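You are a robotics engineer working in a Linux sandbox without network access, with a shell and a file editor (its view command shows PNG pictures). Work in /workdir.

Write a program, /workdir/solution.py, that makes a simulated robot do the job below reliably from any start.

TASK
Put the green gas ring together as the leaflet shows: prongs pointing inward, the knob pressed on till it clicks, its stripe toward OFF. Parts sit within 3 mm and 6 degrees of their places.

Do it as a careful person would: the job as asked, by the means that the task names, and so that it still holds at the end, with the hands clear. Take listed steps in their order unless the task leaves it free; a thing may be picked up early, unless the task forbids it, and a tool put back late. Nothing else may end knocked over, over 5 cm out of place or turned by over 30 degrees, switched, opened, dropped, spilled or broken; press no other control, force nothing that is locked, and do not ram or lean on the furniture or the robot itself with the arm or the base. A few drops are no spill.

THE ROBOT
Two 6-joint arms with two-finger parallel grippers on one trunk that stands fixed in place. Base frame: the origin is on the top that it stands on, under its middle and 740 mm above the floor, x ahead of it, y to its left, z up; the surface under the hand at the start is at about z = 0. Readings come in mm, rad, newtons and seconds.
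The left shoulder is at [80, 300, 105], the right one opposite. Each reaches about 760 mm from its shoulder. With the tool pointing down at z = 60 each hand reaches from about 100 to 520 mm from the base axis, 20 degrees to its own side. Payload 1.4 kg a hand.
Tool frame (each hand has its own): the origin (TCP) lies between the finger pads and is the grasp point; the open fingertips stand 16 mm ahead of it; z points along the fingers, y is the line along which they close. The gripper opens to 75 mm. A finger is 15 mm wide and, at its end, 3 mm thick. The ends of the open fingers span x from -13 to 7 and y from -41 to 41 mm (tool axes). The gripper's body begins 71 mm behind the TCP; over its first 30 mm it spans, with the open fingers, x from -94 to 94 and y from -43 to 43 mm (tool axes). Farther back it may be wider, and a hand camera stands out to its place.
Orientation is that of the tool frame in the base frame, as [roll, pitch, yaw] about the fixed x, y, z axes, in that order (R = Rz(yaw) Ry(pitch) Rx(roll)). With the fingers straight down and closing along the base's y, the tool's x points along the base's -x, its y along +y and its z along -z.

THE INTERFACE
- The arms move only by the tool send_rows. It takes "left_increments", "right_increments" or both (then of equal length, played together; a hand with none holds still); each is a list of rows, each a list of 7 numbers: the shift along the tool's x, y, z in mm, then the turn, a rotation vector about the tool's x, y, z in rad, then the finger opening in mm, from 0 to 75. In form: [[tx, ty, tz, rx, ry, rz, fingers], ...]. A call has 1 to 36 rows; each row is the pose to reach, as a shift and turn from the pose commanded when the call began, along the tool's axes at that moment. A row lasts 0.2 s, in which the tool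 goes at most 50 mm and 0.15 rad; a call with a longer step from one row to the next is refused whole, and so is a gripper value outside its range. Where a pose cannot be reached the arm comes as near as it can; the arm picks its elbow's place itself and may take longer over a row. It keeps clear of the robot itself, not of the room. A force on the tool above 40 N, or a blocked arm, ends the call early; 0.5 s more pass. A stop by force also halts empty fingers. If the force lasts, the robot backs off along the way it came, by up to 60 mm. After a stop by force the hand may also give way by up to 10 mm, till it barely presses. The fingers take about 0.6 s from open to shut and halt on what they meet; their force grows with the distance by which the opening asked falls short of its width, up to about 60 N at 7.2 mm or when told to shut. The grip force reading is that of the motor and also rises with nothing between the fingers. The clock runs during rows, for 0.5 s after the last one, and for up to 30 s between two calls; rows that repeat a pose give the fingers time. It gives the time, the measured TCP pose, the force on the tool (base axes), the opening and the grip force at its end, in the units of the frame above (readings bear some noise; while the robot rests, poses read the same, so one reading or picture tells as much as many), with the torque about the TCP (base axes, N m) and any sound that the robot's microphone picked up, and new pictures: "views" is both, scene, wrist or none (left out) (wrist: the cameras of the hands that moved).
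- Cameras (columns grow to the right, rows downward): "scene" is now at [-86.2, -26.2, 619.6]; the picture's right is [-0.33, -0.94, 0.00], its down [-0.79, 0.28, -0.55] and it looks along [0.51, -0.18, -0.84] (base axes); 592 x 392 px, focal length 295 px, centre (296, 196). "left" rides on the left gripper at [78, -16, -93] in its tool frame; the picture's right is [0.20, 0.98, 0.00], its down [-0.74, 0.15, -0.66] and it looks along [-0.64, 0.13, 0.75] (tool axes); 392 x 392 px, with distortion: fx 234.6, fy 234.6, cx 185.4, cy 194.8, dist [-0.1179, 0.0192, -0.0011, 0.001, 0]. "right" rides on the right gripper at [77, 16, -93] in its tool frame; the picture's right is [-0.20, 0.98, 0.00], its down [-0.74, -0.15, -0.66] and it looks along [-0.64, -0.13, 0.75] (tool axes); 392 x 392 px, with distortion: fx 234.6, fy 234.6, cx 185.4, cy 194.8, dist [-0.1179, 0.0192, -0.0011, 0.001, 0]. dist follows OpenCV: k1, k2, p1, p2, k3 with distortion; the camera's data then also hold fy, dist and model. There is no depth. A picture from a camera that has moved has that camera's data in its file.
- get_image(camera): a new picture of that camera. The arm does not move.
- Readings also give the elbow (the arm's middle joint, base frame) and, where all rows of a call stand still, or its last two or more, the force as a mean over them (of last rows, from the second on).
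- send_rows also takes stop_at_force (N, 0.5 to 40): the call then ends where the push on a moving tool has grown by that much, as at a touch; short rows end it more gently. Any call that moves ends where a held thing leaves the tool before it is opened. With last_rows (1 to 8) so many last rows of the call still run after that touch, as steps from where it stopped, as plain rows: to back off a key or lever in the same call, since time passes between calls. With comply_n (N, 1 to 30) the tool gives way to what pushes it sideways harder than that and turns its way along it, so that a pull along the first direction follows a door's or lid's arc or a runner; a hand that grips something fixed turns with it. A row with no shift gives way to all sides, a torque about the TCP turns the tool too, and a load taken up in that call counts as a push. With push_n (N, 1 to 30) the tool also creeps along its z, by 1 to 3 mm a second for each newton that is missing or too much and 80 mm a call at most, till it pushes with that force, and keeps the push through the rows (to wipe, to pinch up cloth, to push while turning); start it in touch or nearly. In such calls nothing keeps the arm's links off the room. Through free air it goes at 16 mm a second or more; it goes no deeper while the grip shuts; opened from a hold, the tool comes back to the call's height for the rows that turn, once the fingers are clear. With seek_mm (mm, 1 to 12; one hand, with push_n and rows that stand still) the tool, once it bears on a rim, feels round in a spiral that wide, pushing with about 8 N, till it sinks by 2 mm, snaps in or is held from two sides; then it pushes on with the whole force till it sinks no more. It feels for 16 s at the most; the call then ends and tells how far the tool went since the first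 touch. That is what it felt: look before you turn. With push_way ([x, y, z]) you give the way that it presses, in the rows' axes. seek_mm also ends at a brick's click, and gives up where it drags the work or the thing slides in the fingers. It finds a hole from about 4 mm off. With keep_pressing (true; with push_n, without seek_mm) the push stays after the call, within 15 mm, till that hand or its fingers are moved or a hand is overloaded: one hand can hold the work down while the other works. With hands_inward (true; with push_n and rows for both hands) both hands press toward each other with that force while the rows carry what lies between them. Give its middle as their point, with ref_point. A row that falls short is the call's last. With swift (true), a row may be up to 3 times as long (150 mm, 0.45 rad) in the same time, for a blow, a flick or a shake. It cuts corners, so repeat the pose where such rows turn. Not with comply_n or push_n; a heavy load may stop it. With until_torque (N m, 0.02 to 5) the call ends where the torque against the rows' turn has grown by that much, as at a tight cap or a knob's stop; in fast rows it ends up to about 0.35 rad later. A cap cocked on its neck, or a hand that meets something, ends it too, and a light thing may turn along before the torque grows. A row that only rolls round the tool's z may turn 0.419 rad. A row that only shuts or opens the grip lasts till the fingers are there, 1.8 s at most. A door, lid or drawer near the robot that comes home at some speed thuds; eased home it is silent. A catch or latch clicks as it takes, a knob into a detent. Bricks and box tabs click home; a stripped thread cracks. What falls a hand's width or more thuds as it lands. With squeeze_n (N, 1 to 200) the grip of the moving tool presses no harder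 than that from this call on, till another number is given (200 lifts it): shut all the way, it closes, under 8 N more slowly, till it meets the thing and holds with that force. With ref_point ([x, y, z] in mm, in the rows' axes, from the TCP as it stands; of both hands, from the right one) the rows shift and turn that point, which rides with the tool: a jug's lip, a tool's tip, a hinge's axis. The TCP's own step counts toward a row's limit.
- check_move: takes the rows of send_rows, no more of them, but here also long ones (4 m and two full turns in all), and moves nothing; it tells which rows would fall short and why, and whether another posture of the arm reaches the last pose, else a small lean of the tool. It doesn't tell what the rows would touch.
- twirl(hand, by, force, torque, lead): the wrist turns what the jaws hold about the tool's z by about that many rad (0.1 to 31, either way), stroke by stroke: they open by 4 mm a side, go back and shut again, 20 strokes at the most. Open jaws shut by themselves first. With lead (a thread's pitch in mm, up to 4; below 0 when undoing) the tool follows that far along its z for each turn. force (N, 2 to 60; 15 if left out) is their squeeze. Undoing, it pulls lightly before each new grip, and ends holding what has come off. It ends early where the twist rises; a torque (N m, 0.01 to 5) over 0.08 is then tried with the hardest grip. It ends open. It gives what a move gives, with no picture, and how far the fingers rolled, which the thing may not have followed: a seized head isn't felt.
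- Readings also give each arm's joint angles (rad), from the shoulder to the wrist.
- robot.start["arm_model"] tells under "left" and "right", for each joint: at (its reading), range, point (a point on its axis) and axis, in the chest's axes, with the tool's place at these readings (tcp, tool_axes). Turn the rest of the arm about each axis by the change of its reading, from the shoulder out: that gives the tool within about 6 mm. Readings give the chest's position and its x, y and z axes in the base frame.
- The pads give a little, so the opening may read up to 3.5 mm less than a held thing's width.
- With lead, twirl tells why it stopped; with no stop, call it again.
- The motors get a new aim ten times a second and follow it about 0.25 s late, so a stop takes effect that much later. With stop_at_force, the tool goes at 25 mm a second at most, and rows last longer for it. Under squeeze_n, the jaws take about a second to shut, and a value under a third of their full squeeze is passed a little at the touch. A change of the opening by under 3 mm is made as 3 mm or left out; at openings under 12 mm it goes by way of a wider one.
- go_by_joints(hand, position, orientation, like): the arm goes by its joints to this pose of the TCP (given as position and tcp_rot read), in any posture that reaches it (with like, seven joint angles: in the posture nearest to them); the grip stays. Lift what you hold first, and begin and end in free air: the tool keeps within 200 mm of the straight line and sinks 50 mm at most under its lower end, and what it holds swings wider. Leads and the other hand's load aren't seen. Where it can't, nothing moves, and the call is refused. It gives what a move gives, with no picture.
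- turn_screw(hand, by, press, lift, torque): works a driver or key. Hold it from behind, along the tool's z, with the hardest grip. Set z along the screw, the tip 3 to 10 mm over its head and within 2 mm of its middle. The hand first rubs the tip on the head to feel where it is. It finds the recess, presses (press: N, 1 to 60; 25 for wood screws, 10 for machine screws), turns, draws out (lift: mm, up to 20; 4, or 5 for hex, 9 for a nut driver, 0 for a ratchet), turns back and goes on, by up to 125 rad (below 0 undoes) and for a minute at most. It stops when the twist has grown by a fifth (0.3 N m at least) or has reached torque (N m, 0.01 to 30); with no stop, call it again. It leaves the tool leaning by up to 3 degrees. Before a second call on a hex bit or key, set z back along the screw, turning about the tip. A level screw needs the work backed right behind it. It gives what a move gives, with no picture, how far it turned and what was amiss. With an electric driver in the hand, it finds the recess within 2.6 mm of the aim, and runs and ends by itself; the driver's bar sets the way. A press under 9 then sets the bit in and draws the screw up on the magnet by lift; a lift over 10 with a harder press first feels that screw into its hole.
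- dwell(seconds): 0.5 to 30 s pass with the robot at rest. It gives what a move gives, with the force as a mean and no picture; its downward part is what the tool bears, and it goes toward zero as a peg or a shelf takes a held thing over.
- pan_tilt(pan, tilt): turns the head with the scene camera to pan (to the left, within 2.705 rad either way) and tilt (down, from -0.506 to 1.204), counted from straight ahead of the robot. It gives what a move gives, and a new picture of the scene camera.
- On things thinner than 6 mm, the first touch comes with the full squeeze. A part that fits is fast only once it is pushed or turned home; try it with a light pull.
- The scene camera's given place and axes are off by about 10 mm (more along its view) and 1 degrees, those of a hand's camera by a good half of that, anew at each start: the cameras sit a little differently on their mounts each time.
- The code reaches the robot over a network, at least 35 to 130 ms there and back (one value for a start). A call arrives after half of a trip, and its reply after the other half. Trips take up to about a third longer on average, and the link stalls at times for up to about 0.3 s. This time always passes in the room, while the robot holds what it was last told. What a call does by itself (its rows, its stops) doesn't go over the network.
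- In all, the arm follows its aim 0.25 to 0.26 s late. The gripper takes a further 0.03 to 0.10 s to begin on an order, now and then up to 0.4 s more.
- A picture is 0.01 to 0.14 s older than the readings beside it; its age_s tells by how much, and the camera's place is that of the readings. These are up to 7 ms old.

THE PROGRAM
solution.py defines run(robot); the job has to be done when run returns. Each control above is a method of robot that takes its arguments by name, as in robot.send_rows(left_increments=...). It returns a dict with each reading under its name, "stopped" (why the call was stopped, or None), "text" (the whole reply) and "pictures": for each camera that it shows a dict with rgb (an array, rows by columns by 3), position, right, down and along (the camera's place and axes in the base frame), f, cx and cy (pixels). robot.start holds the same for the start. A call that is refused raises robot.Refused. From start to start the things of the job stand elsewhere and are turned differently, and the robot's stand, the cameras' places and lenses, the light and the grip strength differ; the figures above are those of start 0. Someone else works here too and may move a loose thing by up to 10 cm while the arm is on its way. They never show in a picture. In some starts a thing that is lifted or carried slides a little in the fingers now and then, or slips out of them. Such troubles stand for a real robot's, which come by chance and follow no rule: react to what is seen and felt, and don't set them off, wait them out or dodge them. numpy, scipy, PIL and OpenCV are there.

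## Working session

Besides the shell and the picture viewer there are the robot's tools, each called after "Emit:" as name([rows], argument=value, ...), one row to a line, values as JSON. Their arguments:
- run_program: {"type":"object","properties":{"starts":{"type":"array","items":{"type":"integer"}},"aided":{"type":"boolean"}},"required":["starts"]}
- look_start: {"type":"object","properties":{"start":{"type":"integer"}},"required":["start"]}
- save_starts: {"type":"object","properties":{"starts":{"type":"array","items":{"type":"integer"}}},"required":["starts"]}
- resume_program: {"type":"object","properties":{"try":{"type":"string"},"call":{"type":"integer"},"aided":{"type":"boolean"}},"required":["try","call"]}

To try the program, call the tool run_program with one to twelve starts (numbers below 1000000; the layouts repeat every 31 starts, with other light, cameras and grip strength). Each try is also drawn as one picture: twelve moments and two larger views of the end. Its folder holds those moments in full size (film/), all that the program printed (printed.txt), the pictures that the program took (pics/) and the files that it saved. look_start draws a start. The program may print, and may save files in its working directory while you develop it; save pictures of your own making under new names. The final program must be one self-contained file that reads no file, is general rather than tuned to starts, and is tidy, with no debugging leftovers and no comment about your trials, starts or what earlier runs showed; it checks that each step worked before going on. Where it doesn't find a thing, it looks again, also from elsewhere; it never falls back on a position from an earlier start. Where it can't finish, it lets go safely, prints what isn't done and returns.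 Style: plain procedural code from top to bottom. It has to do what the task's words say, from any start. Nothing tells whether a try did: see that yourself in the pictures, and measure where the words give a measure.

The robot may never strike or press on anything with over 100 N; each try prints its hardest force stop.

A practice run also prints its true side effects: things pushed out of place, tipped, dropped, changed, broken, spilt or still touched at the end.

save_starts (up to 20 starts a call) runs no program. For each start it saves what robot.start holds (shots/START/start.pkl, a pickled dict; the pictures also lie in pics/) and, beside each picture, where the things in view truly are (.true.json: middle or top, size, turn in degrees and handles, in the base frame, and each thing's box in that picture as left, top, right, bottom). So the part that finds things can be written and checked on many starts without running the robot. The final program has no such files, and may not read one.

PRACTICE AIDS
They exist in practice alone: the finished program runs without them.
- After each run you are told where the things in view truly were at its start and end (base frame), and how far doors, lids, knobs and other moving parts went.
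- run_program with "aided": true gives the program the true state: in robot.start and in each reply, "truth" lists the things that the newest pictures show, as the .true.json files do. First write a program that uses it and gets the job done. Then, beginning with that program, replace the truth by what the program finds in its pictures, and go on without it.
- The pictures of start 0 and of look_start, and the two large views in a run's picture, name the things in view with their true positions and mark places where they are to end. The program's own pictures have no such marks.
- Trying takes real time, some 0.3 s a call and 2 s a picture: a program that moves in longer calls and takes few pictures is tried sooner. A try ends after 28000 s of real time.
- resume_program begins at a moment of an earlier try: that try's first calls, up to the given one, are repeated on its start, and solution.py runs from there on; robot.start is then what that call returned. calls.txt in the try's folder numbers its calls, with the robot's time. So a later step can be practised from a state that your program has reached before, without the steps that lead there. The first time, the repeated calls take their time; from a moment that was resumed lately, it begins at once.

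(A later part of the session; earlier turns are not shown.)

```bash
cd /workdir/src; cat e_fit.py l_find.py
```

```text
# ---------------------------------------------------------------------------
# Fitting a shape to a picture
# ---------------------------------------------------------------------------

def project(picture, X):
    """Pixels of points given in the camera's frame."""
    z = np.maximum(X[..., 2], 1.0)
    x, y = X[..., 0] / z, X[..., 1] / z
    if "dist" in picture:
        k1, k2, p1, p2, _ = picture["dist"]
        r2 = np.minimum(x * x + y * y, 2.5)
        k = 1 + k1 * r2 + k2 * r2 * r2
        x, y = x * k + 2 * p1 * x * y + p2 * (r2 + 2 * x * x), y * k + p1 * (r2 + 2 * y * y) + 2 * p2 * x * y
    return np.stack([picture["f"] * x + picture["cx"], picture.get("fy", picture["f"]) * y + picture["cy"]], -1)


def sample(image, uv):
    return cv2.remap(image, uv.astype(np.float32), None, cv2.INTER_LINEAR, borderMode=cv2.BORDER_REPLICATE)


def hidden(X, triangles):
    """Which points lie behind a triangle; both in the camera's frame."""
    a, b, c = triangles.astype(np.float32).transpose(1, 0, 2)
    n = unit(np.cross(b - a, c - a))
    depth = (n * a).sum(1)
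    a, b, c, n, depth = (v[depth < 0] for v in (a, b, c, n, depth))
    X = X.astype(np.float32)
    behind = X @ n.T < depth - 0.25
    for p, q in ((a, b), (b, c), (c, a)):
        behind &= X @ np.cross(p, q).T <= 0
    return behind.any(1)


def in_picture(shot, X):
    """Which points (camera frame) fall on free pixels."""
    height, width = shot["free"].shape
    u, v = np.moveaxis(project(shot, X).round().astype(int), -1, 0)
    inside = (X[..., 2] > 30) & (norm(X[..., :2]) < 1.5 * X[..., 2]) & (u > 2) & (v > 2) & (u < width - 3) & (v < height - 3)
    return inside & shot["free"][v.clip(0, height - 1), u.clip(0, width - 1)]


def visible_edges(shot, shape, T, blockers=(), cropped=True):
    """The edge points of a shape at T (camera frame) that show, with their contrast's sign (0: either)."""
    E = shape["edges"]
    X = apply(T, E[:, :3])
    ray = unit(X) @ T[:3, :3]
    left, right = -(E[:, 6:9] * ray).sum(1), -(E[:, 9:12] * ray).sum(1)
    sharp = (E[:, 6:9] * E[:, 9:12]).sum(1) < 0.85
    outline = (left > 0) != (right > 0)
    crease = (left > 0) & (right > 0) & (sharp | (E[:, 12] != E[:, 13]))
    sign = np.where(outline & (E[:, 12] == E[:, 13]), np.sign(left) * E[:, 12], E[:, 12] - E[:, 13])
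    if shape.get("plain"):
        crease &= sign != 0
    index = np.flatnonzero(outline | crease)
    if cropped:
        index = index[in_picture(shot, X[index])]
    index = index[~hidden(X[index], np.concatenate([apply(T, shape["triangles"]), *blockers]))]
    scale = norm(np.cross(E[index, 3:6], ray[index])) * shot["f"] / norm(X[index])
    return {"index": index, "points": E[index, :3], "along": E[index, 3:6], "sign": np.sign(sign[index]),
            "weight": E[index, 14] * np.minimum(scale, 1.5)}


def widened(mask, pixels):
    return cv2.dilate(mask, cv2.getStructuringElement(cv2.MORPH_ELLIPSE, (2 * pixels + 1,) * 2)) > 0


def covered(shot, shape, T, pixels=3):
    """The pixels on and next to a shape at T (camera frame)."""
    mask = np.zeros(shot["rgb"].shape[:2], np.uint8)
    X = apply(T, shape["triangles"])
    for triangle in project(shot, X[(X[..., 2] > 10).all(1)]).round().astype(np.int32):
        cv2.fillConvexPoly(mask, triangle, 1)
    return widened(mask, pixels)


def lined(shot, shape, T, blockers):
    """The pixels next to a shape's edges."""
    mask = np.zeros(shot["rgb"].shape[:2], np.uint8)
    u, v = project(shot, apply(T, visible_edges(shot, shape, T, blockers)["points"])).round().astype(int).T
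    mask[v, u] = 1
    return widened(mask, 3)


def edge_geometry(shot, edges, T):
    """Pixels of the edge points, the unit vectors to their left, and how the pixels move with a twist of T."""
    X = apply(T, edges["points"])
    uv = project(shot, X)
    by_shift = np.stack([(project(shot, X + 0.01 * T[:3, k]) - uv) / 0.01 for k in range(3)], -1)
    by_turn = np.cross(edges["points"][:, None, :], by_shift)
    along = unit((by_shift @ edges["along"][:, :, None])[..., 0])
    return uv, np.c_[along[:, 1], -along[:, 0]], np.concatenate([by_shift, by_turn], -1)


def brightness(shot, shape, blur):
    key = (shape["mix"], blur)
    if key not in shot:
        grey = shot["rgb"].astype(np.float32) @ np.float32(shape["mix"])
        shot[key] = cv2.GaussianBlur(grey, (0, 0), blur)
    return shot[key]


def match_edges(shot, shape, edges, T, reach):
    """For each edge point: how far to its left the picture's edge lies, how clear that is, and the Jacobian."""
    uv, normal, J = edge_geometry(shot, edges, T)
    steps = np.arange(-reach - 1.25, reach + 1.3, 0.5)
    across = uv[:, None] + steps[:, None] * normal[:, None]
    aside = 0.8 * normal[:, None, ::-1] * [1, -1]
    grey = brightness(shot, shape, 0.6)
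    profile = sum(sample(grey, across + k * aside) for k in (-1, 0, 1)) / 3
    slope = (profile[:, 3:] - profile[:, :-3]) / 1.5
    steps = (steps[3:] + steps[:-3]) / 2
    slope = np.where(edges["sign"][:, None] == 0, np.abs(slope), slope * edges["sign"][:, None])
    before, middle, after = slope[:, :-2], slope[:, 1:-1], slope[:, 2:]
    peak = (middle >= before) & (middle > after) & (middle > 0)
    clear = np.where(peak, middle ** 2 / (middle ** 2 + 16), 0)
    merit = clear * np.abs(middle) ** 0.25 * np.exp(-0.5 * (steps[1:-1] / (0.7 * reach)) ** 2)
    best = np.arange(len(uv)), merit.argmax(1)
    fine = 0.25 * (after[best] - before[best]) / np.maximum(2 * middle[best] - before[best] - after[best], 1e-6)
    return steps[1:-1][best[1]] + np.clip(fine, -0.25, 0.25), clear[best], (normal[:, :, None] * J).sum(1)


def refine(shot, shape, edges, T, guess, prior, reaches):
    """Gauss-Newton on the edges. Gives the pose, the picture's information on it, and the share of edges found."""
    for reach in reaches:
        offset, clear, J = match_edges(shot, shape, edges, T, reach)
        known, step = twist_to(T, guess), np.zeros(6)
        for _ in range(4):
            miss = offset - J @ step
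            agree = clear / (1 + (miss / (0.4 * reach)) ** 2) ** 2
            weighted = J.T * (agree * edges["weight"])
            information = weighted @ J
            step = np.linalg.solve(information + prior, weighted @ offset + prior @ known)
        T = nudge(T, step)
    found = clear * np.exp(-0.5 * (miss / 0.7) ** 2)
    return T, information, found @ edges["weight"] / edges["weight"].sum()


def some_edges(edges, count):
    """That many of the edge points, spread by their weight."""
    total = np.cumsum(edges["weight"])
    index = np.searchsorted(total, (np.arange(count) + 0.5) / count * total[-1])
    return {key: value[index] for key, value in edges.items()}


def agreement(shot, shape, blur, uv, normal, sign):
    """For each row of pixels uv: how well the blurred picture has edges there that run as expected, from -1 to 1."""
    key = (shape["mix"], blur, "slopes")
    if key not in shot:
        grey = brightness(shot, shape, blur)
        slopes = np.dstack([cv2.Sobel(grey, -1, 1, 0), cv2.Sobel(grey, -1, 0, 1)]) / 8
        shot[key] = slopes / (norm(slopes)[..., None] + 3.5 / blur) * shot["free"][..., None]
    met = cv2.remap(shot[key], uv.astype(np.float32), None, cv2.INTER_LINEAR)
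    met = met[..., 0] * normal[:, 0].astype(np.float32) + met[..., 1] * normal[:, 1].astype(np.float32)
    return np.where(sign == 0, met * met, met * np.abs(met) * sign.astype(np.float32)).mean(1)


def likely_twists(shot, shape, edges, T, covariance, count):
    """Tries many poses round T on a blurred picture and gives the best unlike ones."""
    rng, edges = np.random.default_rng(0), some_edges(edges, 240)
    uv, normal, J = edge_geometry(shot, edges, T)
    root = np.linalg.cholesky(covariance)
    _, sizes, modes = np.linalg.svd((normal[:, :, None] * J).sum(1) @ root / np.sqrt(len(uv)), full_matrices=False)
    root = root @ modes.T
    to_pixels = (J @ root).reshape(-1, 6).T

    def score(draws, blur):
        pixels = uv + (draws @ to_pixels).reshape(len(draws), -1, 2)
        return agreement(shot, shape, blur, pixels, normal, edges["sign"]) - 0.002 * (draws ** 2).sum(1)

    draws = rng.normal(size=(int(np.clip(np.prod(1 + 1.5 * sizes), 200, 12000)), 6)) * 1.2 * (sizes > 0.4)
    draws[0] = 0
    for blur, keep, jitter in ((1.8, 60, 1.2), (1.4, 30, 0.7), (1.0, 30, 0.4)):
        draws = draws[np.argsort(-score(draws, blur))[:keep]]
        trials = draws[:, None] + rng.normal(size=(len(draws), 24, 6)) * np.minimum(jitter / sizes, 0.4)
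        trials[:, 0] = draws
        draws = trials[np.arange(len(draws)), score(trials.reshape(-1, 6), blur).reshape(-1, 24).argmax(1)]
    chosen = []
    for draw in draws[np.argsort(-score(draws, 1.0))]:
        if all(norm((draw - taken) * sizes) > 1.2 for taken in chosen):
            chosen.append(draw)
    return [root @ draw for draw in chosen[:count]]


def locate(shot, shape, guess, covariance, blockers=(), tries=5):
    """Finds a shape near a guessed pose (camera frame). None if too little of it would show."""
    shot, edges = dict(shot), visible_edges(shot, shape, guess, blockers)
    if edges["weight"].sum() < 8:
        return None
    prior, best = np.linalg.inv(covariance), None
    for twist in likely_twists(shot, shape, edges, guess, covariance, tries):
        T = nudge(guess, twist)
        for reaches in ((3, 2), (2, 1.5, 1.5)):
            edges = visible_edges(shot, shape, T, blockers)
            if edges["weight"].sum() < 8:
                break
            T, information, share = refine(shot, shape, edges, T, guess, prior, reaches)
        else:
            off = twist_to(guess, T)
            merit = share - 0.003 * off @ prior @ off
            if best is None or merit > best["merit"]:
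                best = {"pose": T, "information": information, "share": share, "merit": merit,
                        "amount": edges["weight"].sum()}
    return best


def grid_round(centre, radius, step):
    line = np.arange(-(radius // step), radius // step + 1) * step
    offsets = np.stack(np.meshgrid(line, line), -1).reshape(-1, 2)
    return level(centre[:2] + offsets[norm(offsets) <= radius], 0)


def scan(shot, shape, centre, radius, yaws, step):
    """Tries a shape all over the table within a radius. Gives (agreement, pose) for the best places, apart from each other."""
    shot, view, size = dict(shot), inv(shot["camera"]), min(np.ptp(shape["triangles"].reshape(-1, 3), axis=0)[:2])
    shape = dict(shape, edges=np.random.default_rng(0).permutation(shape["edges"])[:max(900, len(shape["edges"]) // 3)])
    places = grid_round(centre, radius, step)
    places = places[in_picture(dict(shot, free=np.ones_like(shot["free"])), apply(view, places + 10 * UP))]
    cells = (places[:, :2] // (0.33 * shot["camera"][2, 3])) @ [1, 1000]
    found = []
    for cell in np.unique(cells):
        members = places[cells == cell]
        middle = members.mean(0)
        shifts = ((members - middle) @ view[:3, :3].T).astype(np.float32)
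        blur = max(0.8, round(1.2 * step * shot["f"] / norm(apply(view, middle))) / 2)
        for yaw in yaws:
            T = view @ pose(middle, rz(yaw))
            edges = visible_edges(shot, shape, T, cropped=False)
            if len(edges["weight"]) == 0:
                continue
            edges = some_edges(edges, 80)
            uv = project(shot, apply(T, edges["points"]).astype(np.float32) + shifts[:, None])
            score = agreement(shot, shape, blur, uv, edge_geometry(shot, edges, T)[1], edges["sign"])
            found += [(score[i], members[i], yaw) for i in np.argsort(-score)[:12]]
    best = []
    for score, place, yaw in sorted(found, key=lambda f: -f[0]):
        if len(best) < 4 and all(norm(place - T[:3, 3]) > 0.45 * size for _, T in best):
            best.append((score, pose(place, rz(yaw))))
    return best


# ---------------------------------------------------------------------------
# Finding things: the head's camera suggests places, and a hand's camera confirms them
# ---------------------------------------------------------------------------

# Against the table, as logarithms: the least and most brightness, and the least and most of blue over red.
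LOOKS = {"dish": (-1.3, -0.2, 0.15, 0.8), "ring": (-1.2, 0.3, -2.0, -0.45), "head": (-0.4, 0.6, -0.03, 0.12),
         "cap": (-1.5, -0.35, -0.06, 0.1), "knob": (-2.2, -0.45, -0.06, 0.12)}


def robot_balls(eye):
    """The mast and both arms with their loads, but for the limb that carries this camera."""
    balls = [(-30, 0, 0, 45)] + [(*apply(MAST, [-35, 0, z]), 50) for z in range(50, 400, 25) if eye]
    for hand in SIDE:
        (shoulder, elbow, wrist, roller), T = links(hand, joints(hand))
        base = foot(hand) * [1, 1, 0]
        balls += [(*(base + [x, y, 0]), 16) for x in (-18, 0, 18) for y in range(-84, 85, 14)]
        balls += [(*p, 34) for p in np.linspace(base + 20 * UP, shoulder, 5)]
        balls += [(*p, r) for p, r in zip(np.linspace(shoulder, elbow, 12), np.linspace(34, 54, 12))]
        if hand != eye:
            balls += [(*p, 38) for p in [*np.linspace(elbow, wrist, 10), roller]]
            balls += [(*apply(T, ball[:3]), max(ball[3], 18)) for ball in carried_balls(hand)]
    return np.array(balls)


def beside_robot(shot, camera):
    mask, balls = np.zeros(shot["rgb"].shape[:2], np.uint8), robot_balls(shot.get("hand"))
    for X, radius in zip(apply(inv(camera), balls[:, :3]), balls[:, 3]):
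        if X[2] > max(radius, 0.45 * norm(X)):
            cv2.circle(mask, tuple(project(shot, X).round().astype(int)), int(radius * shot["f"] / X[2]), 1, -1)
    return mask == 0


def close_shot(hand):
    shot = without_load(snap(hand))
    return dict(shot, camera=camera_of(shot), free=shot["free"] & beside_robot(shot, camera_of(shot)))


def survey():
    """Pictures of the whole table from the hands and the head, with the arms folded, each time another way, and then upright."""
    folded, shots = folded_posture((OUTWARD, 0.0, -0.6, 0.6)[now["surveys"] % 4]), []
    now["surveys"] += 1
    for postures in ([folded], [folded_posture(BACKWARD), upright_posture(BACKWARD)]):
        for hand, q in product(SIDE, postures):
            rest(hand, q)
        shots = shots or [close_shot(hand) for hand in SIDE]
        for pan in (-0.75, 0.0, 0.75):
            shot = dict(call("pan_tilt", pan=pan, tilt=0.95)["pictures"]["scene"])
            shot["camera"] = pose(shot["position"], np.array([shot["right"], shot["down"], shot["along"]]).T)
            shots.append(dict(shot, free=beside_robot(shot, shot["camera"])))
    return shots[::-1]


def look_at(point, distance=240, along=np.zeros(3)):
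    """A picture of a point from the nearest hand that can see it, each time from somewhere else; or None."""
    now["looks"] += 1
    for hand in sorted(SIDE, key=lambda h: norm(point - foot(h)) + 200 * (h in now["held"])):
        if viewpoints(hand, point, distance):
            park(other(hand))
            calibrate(hand)
            if any(travel(hand, q) for q in viewpoints(hand, point, distance, now["looks"], along)[:8]):
< truncated lines 301-369 >
...), -330, 330)
        find_leaflet(shots, 25)
        for names in (["rack"], list(LOOKS)):
            for _, name, place in best_apart([s for shot in shots for s in spot(shot, names, T[:3, 3], 560)]):
                note(name, place)
        widen_fence()
    now["lost"].discard("stove")
    if shot := look_at(apply(T, [-20, 0, 60])):
        see_base(shot, "stove", afresh=True)


def apart_from(shot, names):
    """The same picture with the pixels of these things left out."""
    covers = [covered(shot, shape_of(name), inv(shot["camera"]) @ where(name), 2) for name in names]
    return dict(shot, free=shot["free"] & ~np.any(covers, axis=0))


def find_leaflet(shots, pad):
    """Makes the leaflet behind the stove an obstacle, if one of these pictures shows it."""
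    stove, found = where("stove"), []
    for shot in shots:
        shot = apart_from(shot, [name for name in things if name in obstacles and name != "leaflet"])
        for score, T in scan(shot, BASES["leaflet"], apply(stove, [190, 0, 0]), 190, yaw_of(stove) + np.arange(-18, 19, 3) * DEG, 6)[:2]:
            fit = settled_fit(shot, BASES["leaflet"], T, spread(5, 5, 6, 1, 1, 2))
            if fit and score + fit["share"] > 0.88:
                found.append((score + fit["share"], fit["place"]))
    if found:
        T = max(found, key=lambda f: f[0])[1]
        trace("  leaflet", T[:2, 3])
        things["leaflet"] = dict(pose=T, on=None)
        obstacles["leaflet"] = leaning_box(T @ pose([-pad, 0, 0]), -210 - pad, 210 + pad)
        room["back"] = (inv(room["frame"]) @ T)[0, 3]
    widen_fence()
    return bool(found)


def measure_leaflet():
    """Takes a closer look at the leaflet."""
    T = where("leaflet") if "leaflet" in things else where("stove") @ pose([190, 0, 0])
    for _ in range(3):
        shot = look_at(apply(T, [20, -50, 45]), 320)
        if shot and find_leaflet([shot], 8):
            break
    now["lost"].discard("leaflet")


def widen_fence():
    """Sets the fence round all places that the kit has been seen at."""
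    room["kit"] += [apply(where(name), circle(radius_of(name), 0, 8)) for name in things if name in obstacles and name != "leaflet"]
    sideways = apply(inv(room["frame"]), np.vstack(room["kit"]))[:, 1]
    fence(room["frame"], room["back"], min(sideways.min(), -300), max(sideways.max(), 300))


def unlikeness(shot, name, T):
    """How far the colours on and round a part at T (camera frame) are from those of that part on the bare table."""
    body = covered(shot, shape_of(name), T, 0).astype(np.uint8)
    size = np.sqrt(body.sum())
    inside = ~widened(1 - body, 1) & shot["free"]
    around = widened(body, int(3 + size / 6)) & ~widened(body, int(2 + size / 20)) & shot["free"]
    if inside.sum() < 0.4 * body.sum() or around.sum() < 8:
        return 1.0
    colours = np.log(shot["rgb"] + 4.0)
    table = np.median(colours[around], axis=0)
    part, near = np.median(colours[inside], axis=0) - table, colours[around] - table
    darkest, brightest, reddest, bluest = LOOKS[name]

    def beyond(value, low, high):
        return max(low - value, value - high, 0)

    return (0.6 * np.mean((np.abs(near.mean(1)) > 0.25) | (np.ptp(near, axis=1) > 0.12))
            + 0.3 * beyond(part.mean(), darkest, brightest) + 2 * beyond(part[2] - part[0], reddest, bluest)
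            + 2 * beyond(table[0] - table[2], -0.14, 0.18))


def shown(shot, shape, fit):
    """How much a fit counts: less if much of the shape is out of sight."""
    return min(1, 0.3 + fit["amount"] / visible_edges(shot, shape, fit["pose"], cropped=False)["weight"].sum())


def spot(shot, names, centre, radius):
    """(rating, name, pose) for the places where a picture seems to show one of these things on the table."""
    shot = apart_from(shot, [name for name, site in things.items() if name in obstacles and name not in names
                             and site["on"] not in names and (name not in LOOKS or site["on"])])
    fixed = [obstacles[name] for name in ("stove", "leaflet", "wall", "mast's foot", *SIDE)]
    found = []
    for name in names:
        shape = loaded(name) if name == "rack" else shape_of(name)
        yaws, step = {"rack": (np.arange(0, 360, 12), 8), "knob": (np.arange(0, 360, 45), 4)}.get(name, ([0], 4))
        for _, T in scan(shot, shape, centre, radius, np.multiply(yaws, DEG), step):
            fit = settled_fit(shot, shape, T, spread(step, step, 4, 1, 1, 180 / len(yaws) if len(yaws) > 1 else 0.1))
            if fit and name == "knob" and turned_round(shot, fit["pose"]):
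                fit = settled_fit(shot, shape, fit["place"] @ pose(R=rz(np.pi)), spread(2, 2, 4, 1, 1, 8))
            if fit and gaps(fit["place"][None, :3, 3] + 30 * UP, 0, fixed).min() > -25:
                rating = fit["share"] * shown(shot, shape, fit)
                found.append((rating - (unlikeness(shot, name, fit["pose"]) if name in LOOKS else 0), name, fit["place"]))
    return sorted([sighting for sighting in found if sighting[0] > 0.25], key=lambda sighting: -sighting[0])


def best_apart(sightings):
    """The best sighting of each thing, where no better one of another thing lies."""
    best = []
    for rating, name, T in sorted(sightings, key=lambda sighting: -sighting[0]):
        if all(name != n and norm((T - U)[:3, 3]) > 0.9 * (radius_of(name) + radius_of(n)) for _, n, U in best):
            best.append((rating, name, T))
    return best


def rivals(name):
    """The things that are looked for together, so that none is taken for another."""
    held = [h["name"] for h in now["held"].values()]
    return [name] if name == "rack" else [n for n in LOOKS if n not in held and (n == name or not on_stove(n))]


def places_to_look(name):
    """Where it was last; what new pictures suggest; what the arms hide from the head; and then all round the stove."""
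    stove, last = where("stove")[:3, 3], now["last place"].get(name)
    if last is not None:
        yield from (last, last)
    shots = survey()
    sightings = [s for shot in shots for s in spot(shot, rivals(name), stove, 620)]
    yield from [T[:3, 3] for rating, n, T in best_apart(sightings) if n == name and rating > 0.4]
    eye = shots[0]["camera"][:3, 3]
    hidden_places = [eye + (foot(hand) * [1, 1, 0] + z * UP - eye) * eye[2] / (eye[2] - z) for hand in SIDE for z in (150, 350)]
    places = [p for p in hidden_places if norm(p - stove) < 560] + [T[:3, 3] for _, n, T in sightings if n == name][:4]
    places += sorted(grid_round(stove, 520, 170), key=lambda p: norm(p - (stove if last is None else last)))
    for i, place in enumerate(places):
        if gaps(place[None], 0, [obstacles["wall"]])[0] > 80 and all(norm(place - p) > 60 for p in places[:i]):
            yield place


def found_at(name, site):
    """Looks for a part at a site on the stove."""
    for _ in range(2):
        shot = look_at_site(name, site)
        fit = shot and see_placed(shot, name, site)
        if fit and fit["share"] > 0.42 and norm(fit["miss"][:2]) < 4 and fit["miss"][2] < 10:
            now["lost"].discard(name)
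            note(name, site["pose"], site["on"])
            check_placed(name, shot)
            return True
    return False


def find(name):
    """Searches for the rack or a loose part till a hand's camera shows it clearly."""
    if name in ORDER[:4] and norm((now["last place"].get(name, np.inf) - where("stove")[:3, 3])[:2]) < 25:
        if found_at(name, dict(pose=kind_of(name)["seats"][0], on="stove")):
            return
    for place in places_to_look(name):
        for _ in range(3):
            shot = look_at(place)
            sightings = best_apart(spot(shot, rivals(name), place, 260)) if shot else []
            trace("  spot", name, " ".join(f"{n} {r:.2f}" for r, n, _ in sightings))
            for rating, n, T in sightings:
                if rating > 0.46 and (n == name or n not in things or norm((where(n) - T)[:3, 3]) < 140):
                    note(n, T)
                    now["lost"].discard(n)
            if name not in now["lost"]:
                return widen_fence()
            place = next((T[:3, 3] for _, n, T in sightings if n == name), None)
            if place is None:
                break
    raise Setback(f"the {name} is nowhere to be seen")


# ---------------------------------------------------------------------------
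# Finding a prong that may lie anyhow, by its dark outline in pictures from several sides
# ---------------------------------------------------------------------------

PRONG_MIDDLE = np.array([4.0, 0.0, 42.0])
PRONG_POINTS = np.array([(x, 0, z) for x, z in product(np.arange(-8, 50, 5.3), np.arange(2.5, 68, 5.25))
                         if cv2.pointPolygonTest(np.float32(PRONG_OUTLINE), (x, z), True) > 1]) - PRONG_MIDDLE


def iron_map(shot):
    """1 where a picture is about as dark and colourless as the fingers, 0 where a known thing explains that, else -1."""
    colours = np.log(cv2.GaussianBlur(shot["rgb"].astype(np.float32), (0, 0), 0.7) + 10)
    fingers = above_gripper() & covered(shot, fingers_shape(shot["opening"]), inv(mount(shot["hand"])), 0)
    dark, usual = (np.median(colours[pixels], axis=0) for pixels in (fingers, shot["free"]))
    iron = np.clip(((dark + usual).mean() / 2 - colours.mean(2)) / 0.15, -1, 1)
    iron = np.minimum(iron, np.clip((0.2 - np.ptp(colours - dark, axis=2)) / 0.06, -1, 1))
    for name in set(things) & set(obstacles) - {"stove", "rack", "dish"}:
        iron[covered(shot, shape_of(name), inv(shot["camera"]) @ where(name), 4) & (iron > 0)] = 0
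    return np.float32(iron * shot["free"])


def iron_at(shot, iron, points):
    return cv2.remap(iron, np.float32(project(shot, apply(inv(shot["camera"]), points))), None, cv2.INTER_LINEAR)


def outlined_prongs(shots, place):
    """Unlike poses near a place in which a prong covers much iron in all these pictures and sinks into nothing."""
    rng, maps, height_over = np.random.default_rng(0), [iron_map(shot) for shot in shots], relief("", pose(place))
    grid = grid_round(place, 150, 4)[:, None] + np.arange(2, 130, 4)[:, None] * UP
    seeds = grid[sum(iron_at(shot, cv2.dilate(iron, np.ones((3, 3))), grid) for shot, iron in zip(shots, maps)) > 1.5]
    seeds = seeds[height_over(seeds) > -10]
    if len(seeds) < 10:
        return []

    def rate(middles, turns, blur):
        R = turns.as_matrix()
        points, total = middles[:, None] + PRONG_POINTS @ R.transpose(0, 2, 1), 0
        for shot, iron in zip(shots, maps):
            facing = np.abs((R[:, :, 1] * unit(middles - shot["camera"][:3, 3])).sum(1))
            total += (0.3 + facing) * np.maximum(iron_at(shot, cv2.GaussianBlur(iron, (0, 0), blur), points).mean(1), -0.5)
        return total + 0.15 * np.clip(height_over(points.reshape(-1, 3)), -10, 0).reshape(len(R), -1).mean(1)

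    middles, turns = rng.choice(seeds, 30000), Rotation.random(30000, rng)
    for keep, size in ((600, 4), (300, 3), (150, 2), (80, 1.4), (60, 1), (40, 0.6)):
        best = np.argsort(-rate(middles, turns, size))[:keep].repeat(30)
        jitter = size * rng.normal(size=(len(best), 6)) * (np.arange(len(best)) % 30 > 0)[:, None]
        middles, turns = middles[best] + jitter[:, :3], Rotation.from_rotvec(2.5 * DEG * jitter[:, 3:]) * turns[best]
        best = np.arange(0, len(best), 30) + rate(middles, turns, size).reshape(-1, 30).argmax(1)
        middles, turns = middles[best], turns[best]
    ratings, chosen = rate(middles, turns, 1), []
    for i in np.argsort(-ratings)[:(ratings > 0.5).sum()]:
        if all(norm(middles[i] - middles[j]) + 40 * (turns[i] * turns[j].inv()).magnitude() > 8 for j in chosen):
            chosen.append(i)
    trace("  outlined", len(seeds), ratings[chosen[:5]])
    return [pose(middles[i], turns[i].as_matrix()) @ pose(-PRONG_MIDDLE) for i in chosen[:5]]


def measured_prong(shots, T):
    """How well the edges in these pictures agree with a prong near T, and the pose that they give together."""
    shape, noise = moved(shape_of("prong"), pose(-PRONG_MIDDLE)), spread(1.3, 1.3, 1.3, 1, 1, 1)
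    T = T @ pose(PRONG_MIDDLE)
    stove = apply(where("stove") @ pose(-UP), BASES["stove"]["triangles"])
    for size in (4, 3, 2, 1.3):
        fits = [locate(shot, shape, inv(shot["camera"]) @ T, spread(*[size] * 6), [apply(inv(shot["camera"]), stove)], 3)
                for shot in shots]
        information, pull = np.linalg.inv(spread(*[3 * size] * 6)), np.zeros(6)
        for shot, fit in zip(shots, fits):
            if fit and fit["share"] > 0.3:
                weight = fit["information"] @ np.linalg.inv(np.eye(6) + noise @ fit["information"])
                information, pull = information + weight, pull + weight @ twist_to(T, shot["camera"] @ fit["pose"])
        T = nudge(T, np.linalg.solve(information, pull))
    merits = [fit["merit"] * shown(shot, shape, fit) if fit else 0 for shot, fit in zip(shots, fits)]
    trace("  measured", np.array(merits), T[:3, 3], T[2, :3])
    return np.mean(merits), T @ pose(-PRONG_MIDDLE)


def note_prong(name, T):
    """Records a prong as standing in a slot or socket, or else as lying at T."""
    now["lost"].discard(name)
    for site in free_sites():
        miss = twist_to(in_room(site), T)
        if norm(miss[:3]) < 9 and norm(miss[3:]) < 12 * DEG:
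            note(name, site["pose"], site["on"])
            return check_placed(name, None)
    normal, middle = T[:3, 1] * np.sign(T[2, 1]), apply(T, PRONG_MIDDLE)
    for height in np.add((0, PLATE_TOP), PRONG_THICKNESS / 2):
        if normal[2] > np.cos(5 * DEG) and abs(middle[2] - height) < 5:
            T = pose([*middle[:2], height], rot(np.cross(normal, UP)) @ T[:3, :3]) @ pose(-PRONG_MIDDLE)
    note(name, T)


def prong_near(name, place):
    """The merit and pose of the likeliest prong in new pictures of a place."""
    height = PLATE_TOP * (gaps(place[None], 0, [obstacles["stove"]])[0] < 10)
    obstacles[name, "perhaps"] = box(pose(place), [-70, -70, 0], [70, 70, height + 65])
    shots = [look_at(place + (height + 15) * UP, 230, rz(now["looks"] * 60 * DEG)[:, 0]) for _ in range(3)]
    shots = [shot for shot in shots if shot]
    found = [measured_prong(shots, T) for T in outlined_prongs(shots, place)] if len(shots) > 1 else []
    return max(found, key=lambda f: f[0], default=(0, None))


def find_prong(name):
    """Searches outward from where it was last; a doubtful find gets more looks, aimed right at it."""
    last = now["last place"][name]
    for place in [last, *sorted(grid_round(last, 260, 170), key=lambda p: norm(p - last))[1:]]:
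        found = [prong_near(name, place)]
        while len(found) < 3 and 0.25 < found[-1][0] < 0.66:
            found.append(prong_near(name, apply(found[-1][1], PRONG_MIDDLE) * [1, 1, 0]))
        merit, T = max(found, key=lambda f: f[0])
        if merit > 0.37:
            return note_prong(name, T)
    raise Hopeless(f"the {name} has fallen out of sight")
```

```bash
cd /workdir/src; sed -n 50,135p l_find.py; cat m_run.py
```

```text
    return shots[::-1]


def look_at(point, distance=240, along=np.zeros(3)):
    """A picture of a point from the nearest hand that can see it, each time from somewhere else; or None."""
    now["looks"] += 1
    for hand in sorted(SIDE, key=lambda h: norm(point - foot(h)) + 200 * (h in now["held"])):
        if viewpoints(hand, point, distance):
            park(other(hand))
            calibrate(hand)
            if any(travel(hand, q) for q in viewpoints(hand, point, distance, now["looks"], along)[:8]):
                return close_shot(hand)
    return None


def look_at_site(name, site):
    """A close picture of a part's site; a prong is seen face on."""
    T = in_room(site)
    return look_at(apply(T, [0, 0, 20]), 190, T[:3, 1] * (name in PRONGS))


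def calibrate(hand):
    """Learns the camera's mount from the fingers, and the joints' offsets from unlike views of the stove."""
    if hand in now["calibrated"]:
        return
    for opening in (20, 75):
        set_fingers(hand, opening)
        sight_fingers(snap(hand))
    seen = []
    for q in viewpoints(hand, apply(where("stove"), [-20, 0, 60]), 210, now["looks"]):
        if len(seen) < 3 and all(abs(q[5] - p[5]) > 0.6 for p in seen) and travel(hand, q):
            see_base(snap(hand), "stove", afresh=True)
            seen.append(q)
    now["calibrated"].add(hand)


def settled_fit(shot, shape, T, covariance):
    """The fit of a shape near T (base frame), with its pose put back flat on the table."""
    fit = locate(shot, shape, inv(shot["camera"]) @ T, covariance, tries=3)
    if fit:
        U = shot["camera"] @ fit["pose"]
        eye, middle = shot["camera"][:3, 3], U[:3, 3]
        fit["place"] = flat(*(eye + (middle - eye) * eye[2] / (eye[2] - middle[2]))[:2], yaw_of(U))
    return fit


def stove_in(shot, thorough):
    """The stove's fit in a picture from the head, or None. It is sought near what looks green, or all over the table."""
    centre, radius = np.array([300.0, 0.0]), 700
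    if not thorough:
        places = grid_round(centre, radius, 6) + 30 * UP
        X = apply(inv(shot["camera"]), places)
        u, v = project(shot, X[in_picture(shot, X)]).round().astype(int).T
        red, green, blue = np.log(shot["rgb"][v, u] + 4.0).T
        greens = places[in_picture(shot, X)][(green - red > 0.3) & (green - blue > 0) & (green - blue < 0.4)]
        if (greens[:, 0] < 600).sum() < 8:
            return None
        centre, radius = np.median(greens[greens[:, 0] < 600], axis=0), 230
    found = scan(shot, loaded("stove"), centre, radius, np.arange(-75, 76, 5) * DEG, 6)
    fits = [settled_fit(shot, loaded("stove"), T, spread(8, 8, 8, 1.5, 1.5, 3)) for _, T in found]
    return max([fit for fit in fits if fit and fit["share"] > 0.5], key=evidence, default=None)


def evidence(fit):
    return fit["share"] * min(fit["amount"], 120)


def find_stove():
    """Finds the stove and, the first time, what stands round it."""
    shots = survey()
    fits = [fit for shot in shots if (fit := stove_in(shot, False))] or [fit for shot in shots if (fit := stove_in(shot, True))]
    if not fits:
        raise Lost("stove")
    T = max(fits, key=evidence)["place"]
    trace("  stove", [int(100 * f["share"]) for f in fits])
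    note("stove", T)
    suppose("stove", T, on_table(14, 2))
    if "frame" not in room:
        room.update(frame=T, back=150)
        obstacles["leaflet"] = leaning_box(T @ pose([135, 0, 0]), -330, 330)
        find_leaflet(shots, 25)
        for names in (["rack"], list(LOOKS)):
            for _, name, place in best_apart([s for shot in shots for s in spot(shot, names, T[:3, 3], 560)]):
                note(name, place)
        widen_fence()
    now["lost"].discard("stove")
# ---------------------------------------------------------------------------
# The job
# ---------------------------------------------------------------------------

MOST_SETBACKS, MOST_SECONDS = 14, 2700


def begin(robot):
    now.clear()
    now.update({"robot": robot, "reading": robot.start, "aim": {}, "held": {}, "calibrated": set(), "setbacks": 0,
                "opening": {hand: 75.0 for hand in SIDE}, "sag": {hand: np.zeros(6) for hand in SIDE},
                "lost": {"stove", "leaflet", "rack", *LOOKS}, "last place": {}, "searched": set(), "looks": 0, "surveys": 0,
                "failures": [], "stance": None, "amiss": set(), "snaps": 0, "caution": 1.0})
    begin_belief()
    begin_room()
    things.clear()
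    things.update({name: dict(pose=slot, on="rack") for name, slot in zip(PRONGS, SLOTS)})
    for hand in SIDE:
        take_aim(hand)
        with suppress(Setback):
            rest(hand, folded_posture(joints(hand)[0]))


def fetch(name, site, choices):
    """Picks up a part, if it is still where it was; else only learns where it is."""
    for hand in {leg["hand"] for leg in choices[:1]} - now["calibrated"]:
        park(other(hand))
        return calibrate(hand)
    leg, before = approach(name, site, choices), where(name)
    if leg is None:
        return
    see_thing(snap(leg["hand"]), name, 5)
    if norm((where(name) - before)[:3, 3]) < 15:
        trace("LEG", name, leg["hand"], leg["cost"], round(-np.arcsin(leg['grip']['pose'][2,0])/DEG), leg['grip']['width'] + (leg['grip']['clear'] == 46), site['on'], site['pose'][:2,3].round())
        take(name, leg, site)


def spare_sites(hand):
    """Bare places where the held part can be left, easy ones first."""
    held = now["held"][hand]
    rated = [(found[0][0], site) for site in bare_sites(held["name"], tool(hand)[:3, 3])
             for found in stances(hand, held["name"], site, [dict(held["grip"], pose=inv(held["pose"]))], 0) if found]
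    return [site for _, site in sorted(rated, key=lambda r: r[0])]


def deliver(hand):
    """Puts the held part at its site or, where that has failed, back or on the bare table, to be taken anew."""
    held = now["held"][hand]
    held["sites"] = held["sites"] or spare_sites(hand)
    if not held["sites"]:
        raise Hopeless(f"there is no room for the {held['name']}")
    name, site = held["name"], held["sites"][0]
    put(hand, site)
    now["stance"] = None
    if site is held["target"]:
        now["failures"].clear()
    if site["on"] and name != "knob":
        check_placed(name, None if name in PRONGS and held["loosened"] else snap(hand))
    elif name in PRONGS:
        lose(name)


def final_check():
    """Looks once more at the parts that lie loose on top."""
    for socket in SOCKETS[:2]:
        across = (where("stove") @ socket)[:3, 1]
        shot = look_at(apply(where("stove"), [0, 0, 90]), 220, across)
        for name in ["cap"] + [name for name in PRONGS if abs(where(name)[:3, 1] @ across) > 0.7]:
            check_placed(name, shot)
    trace("knob", shot and see_placed(shot, "knob", things["knob"]) and "")


def step():
    """Does the next thing that is needed. True when the job is done."""
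    unsought = [name for name in ("rack", *LOOKS) if name in now["lost"] - now["searched"]]
    fallen = [name for name in PRONGS if name in now["lost"]]
    name = next((name for name in ORDER if not seated(name)), None)
    if "stove" in now["lost"]:
        find_stove()
    elif "leaflet" in now["lost"]:
        measure_leaflet()
    elif unsought:
        now["searched"].add(unsought[0])
        find(unsought[0])
    elif now["held"]:
        deliver(*now["held"])
    elif name is None:
        final_check()
        return True
    elif name in PRONGS and "rack" in now["lost"]:
        find("rack")
    elif fallen:
        find_prong(fallen[0])
    elif name in now["lost"]:
        find(name)
    elif astray := [name for name in PRONGS if not things[name]["on"]] + sorted(now["amiss"]):
        fetch(*plan_part(astray[0]))
    else:
        fetch(*(plan_prong() if name in PRONGS else plan_part(name)))
    return False


def lose(name):
    now["lost"].add(name)
    now["searched"].discard(name)
    if name in ORDER and name in things:
        now["last place"][name] = where(name)[:3, 3] * [1, 1, 0]
        if things[name]["on"] or name in PRONGS:
            obstacles[name, "perhaps"] = obstacles[name]
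        forget(name)


def recover(setback):
    """Notes what is lost and gets the hands up and clear."""
    if now["stance"]:
        now["failures"].append(now["stance"])
        now["stance"] = None
    if isinstance(setback, Lost):
        lose(setback.name)
    else:
        for held in now["held"].values():
            held["sites"] = [] if hangs_loose(held) else held["sites"][1:]
    for hand in SIDE:
        if hand in now["held"] and not holding(hand):
            held = now["held"].pop(hand)
            now["last place"][held["name"]] = (tool(hand) @ held["pose"])[:3, 3] * [1, 1, 0]
            lose(held["name"])
        if hand not in now["held"] and now["opening"][hand] == 0:
            set_fingers(hand, min(reading(hand, "gripper_width") + 14, 75))
        if tool(hand)[2, 3] < 150:
            lift(hand)


def work():
    """Goes step by step till the job is done, and tries again after a setback."""
    while now["setbacks"] < MOST_SETBACKS and now["reading"]["time_s"] < MOST_SECONDS:
        try:
            if step():
                return
        except Setback as setback:
            trace("SETBACK", setback)
            now["setbacks"] += 1
            with suppress(Setback):
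                recover(setback)
    raise Hopeless("too much went wrong")


def set_aside(hand):
    """Leaves the held part on a bare place of the table or, failing that, on what is under it."""
    for site in spare_sites(hand)[:4]:
        with suppress(Setback):
            if hand in now["held"] and holding(hand):
                put(hand, site)
    with suppress(Setback):
        if hand in now["held"]:
            press(hand, 2)
            press(hand, 2)
            set_fingers(hand, now["held"].pop(hand)["grip"]["opening"])


def run(robot):
    begin(robot)
    try:
        work()
    except Hopeless as reason:
        print(f"Giving up: {reason}.")
    for hand in SIDE:
        if hand in now["held"]:
            set_aside(hand)
        with suppress(Setback):
            if not park(hand):
                lift(hand)
    todo = [name for name in ORDER if not seated(name)]
    print("Not done: " + ", ".join(todo) if todo else "The gas ring is put together.")
```

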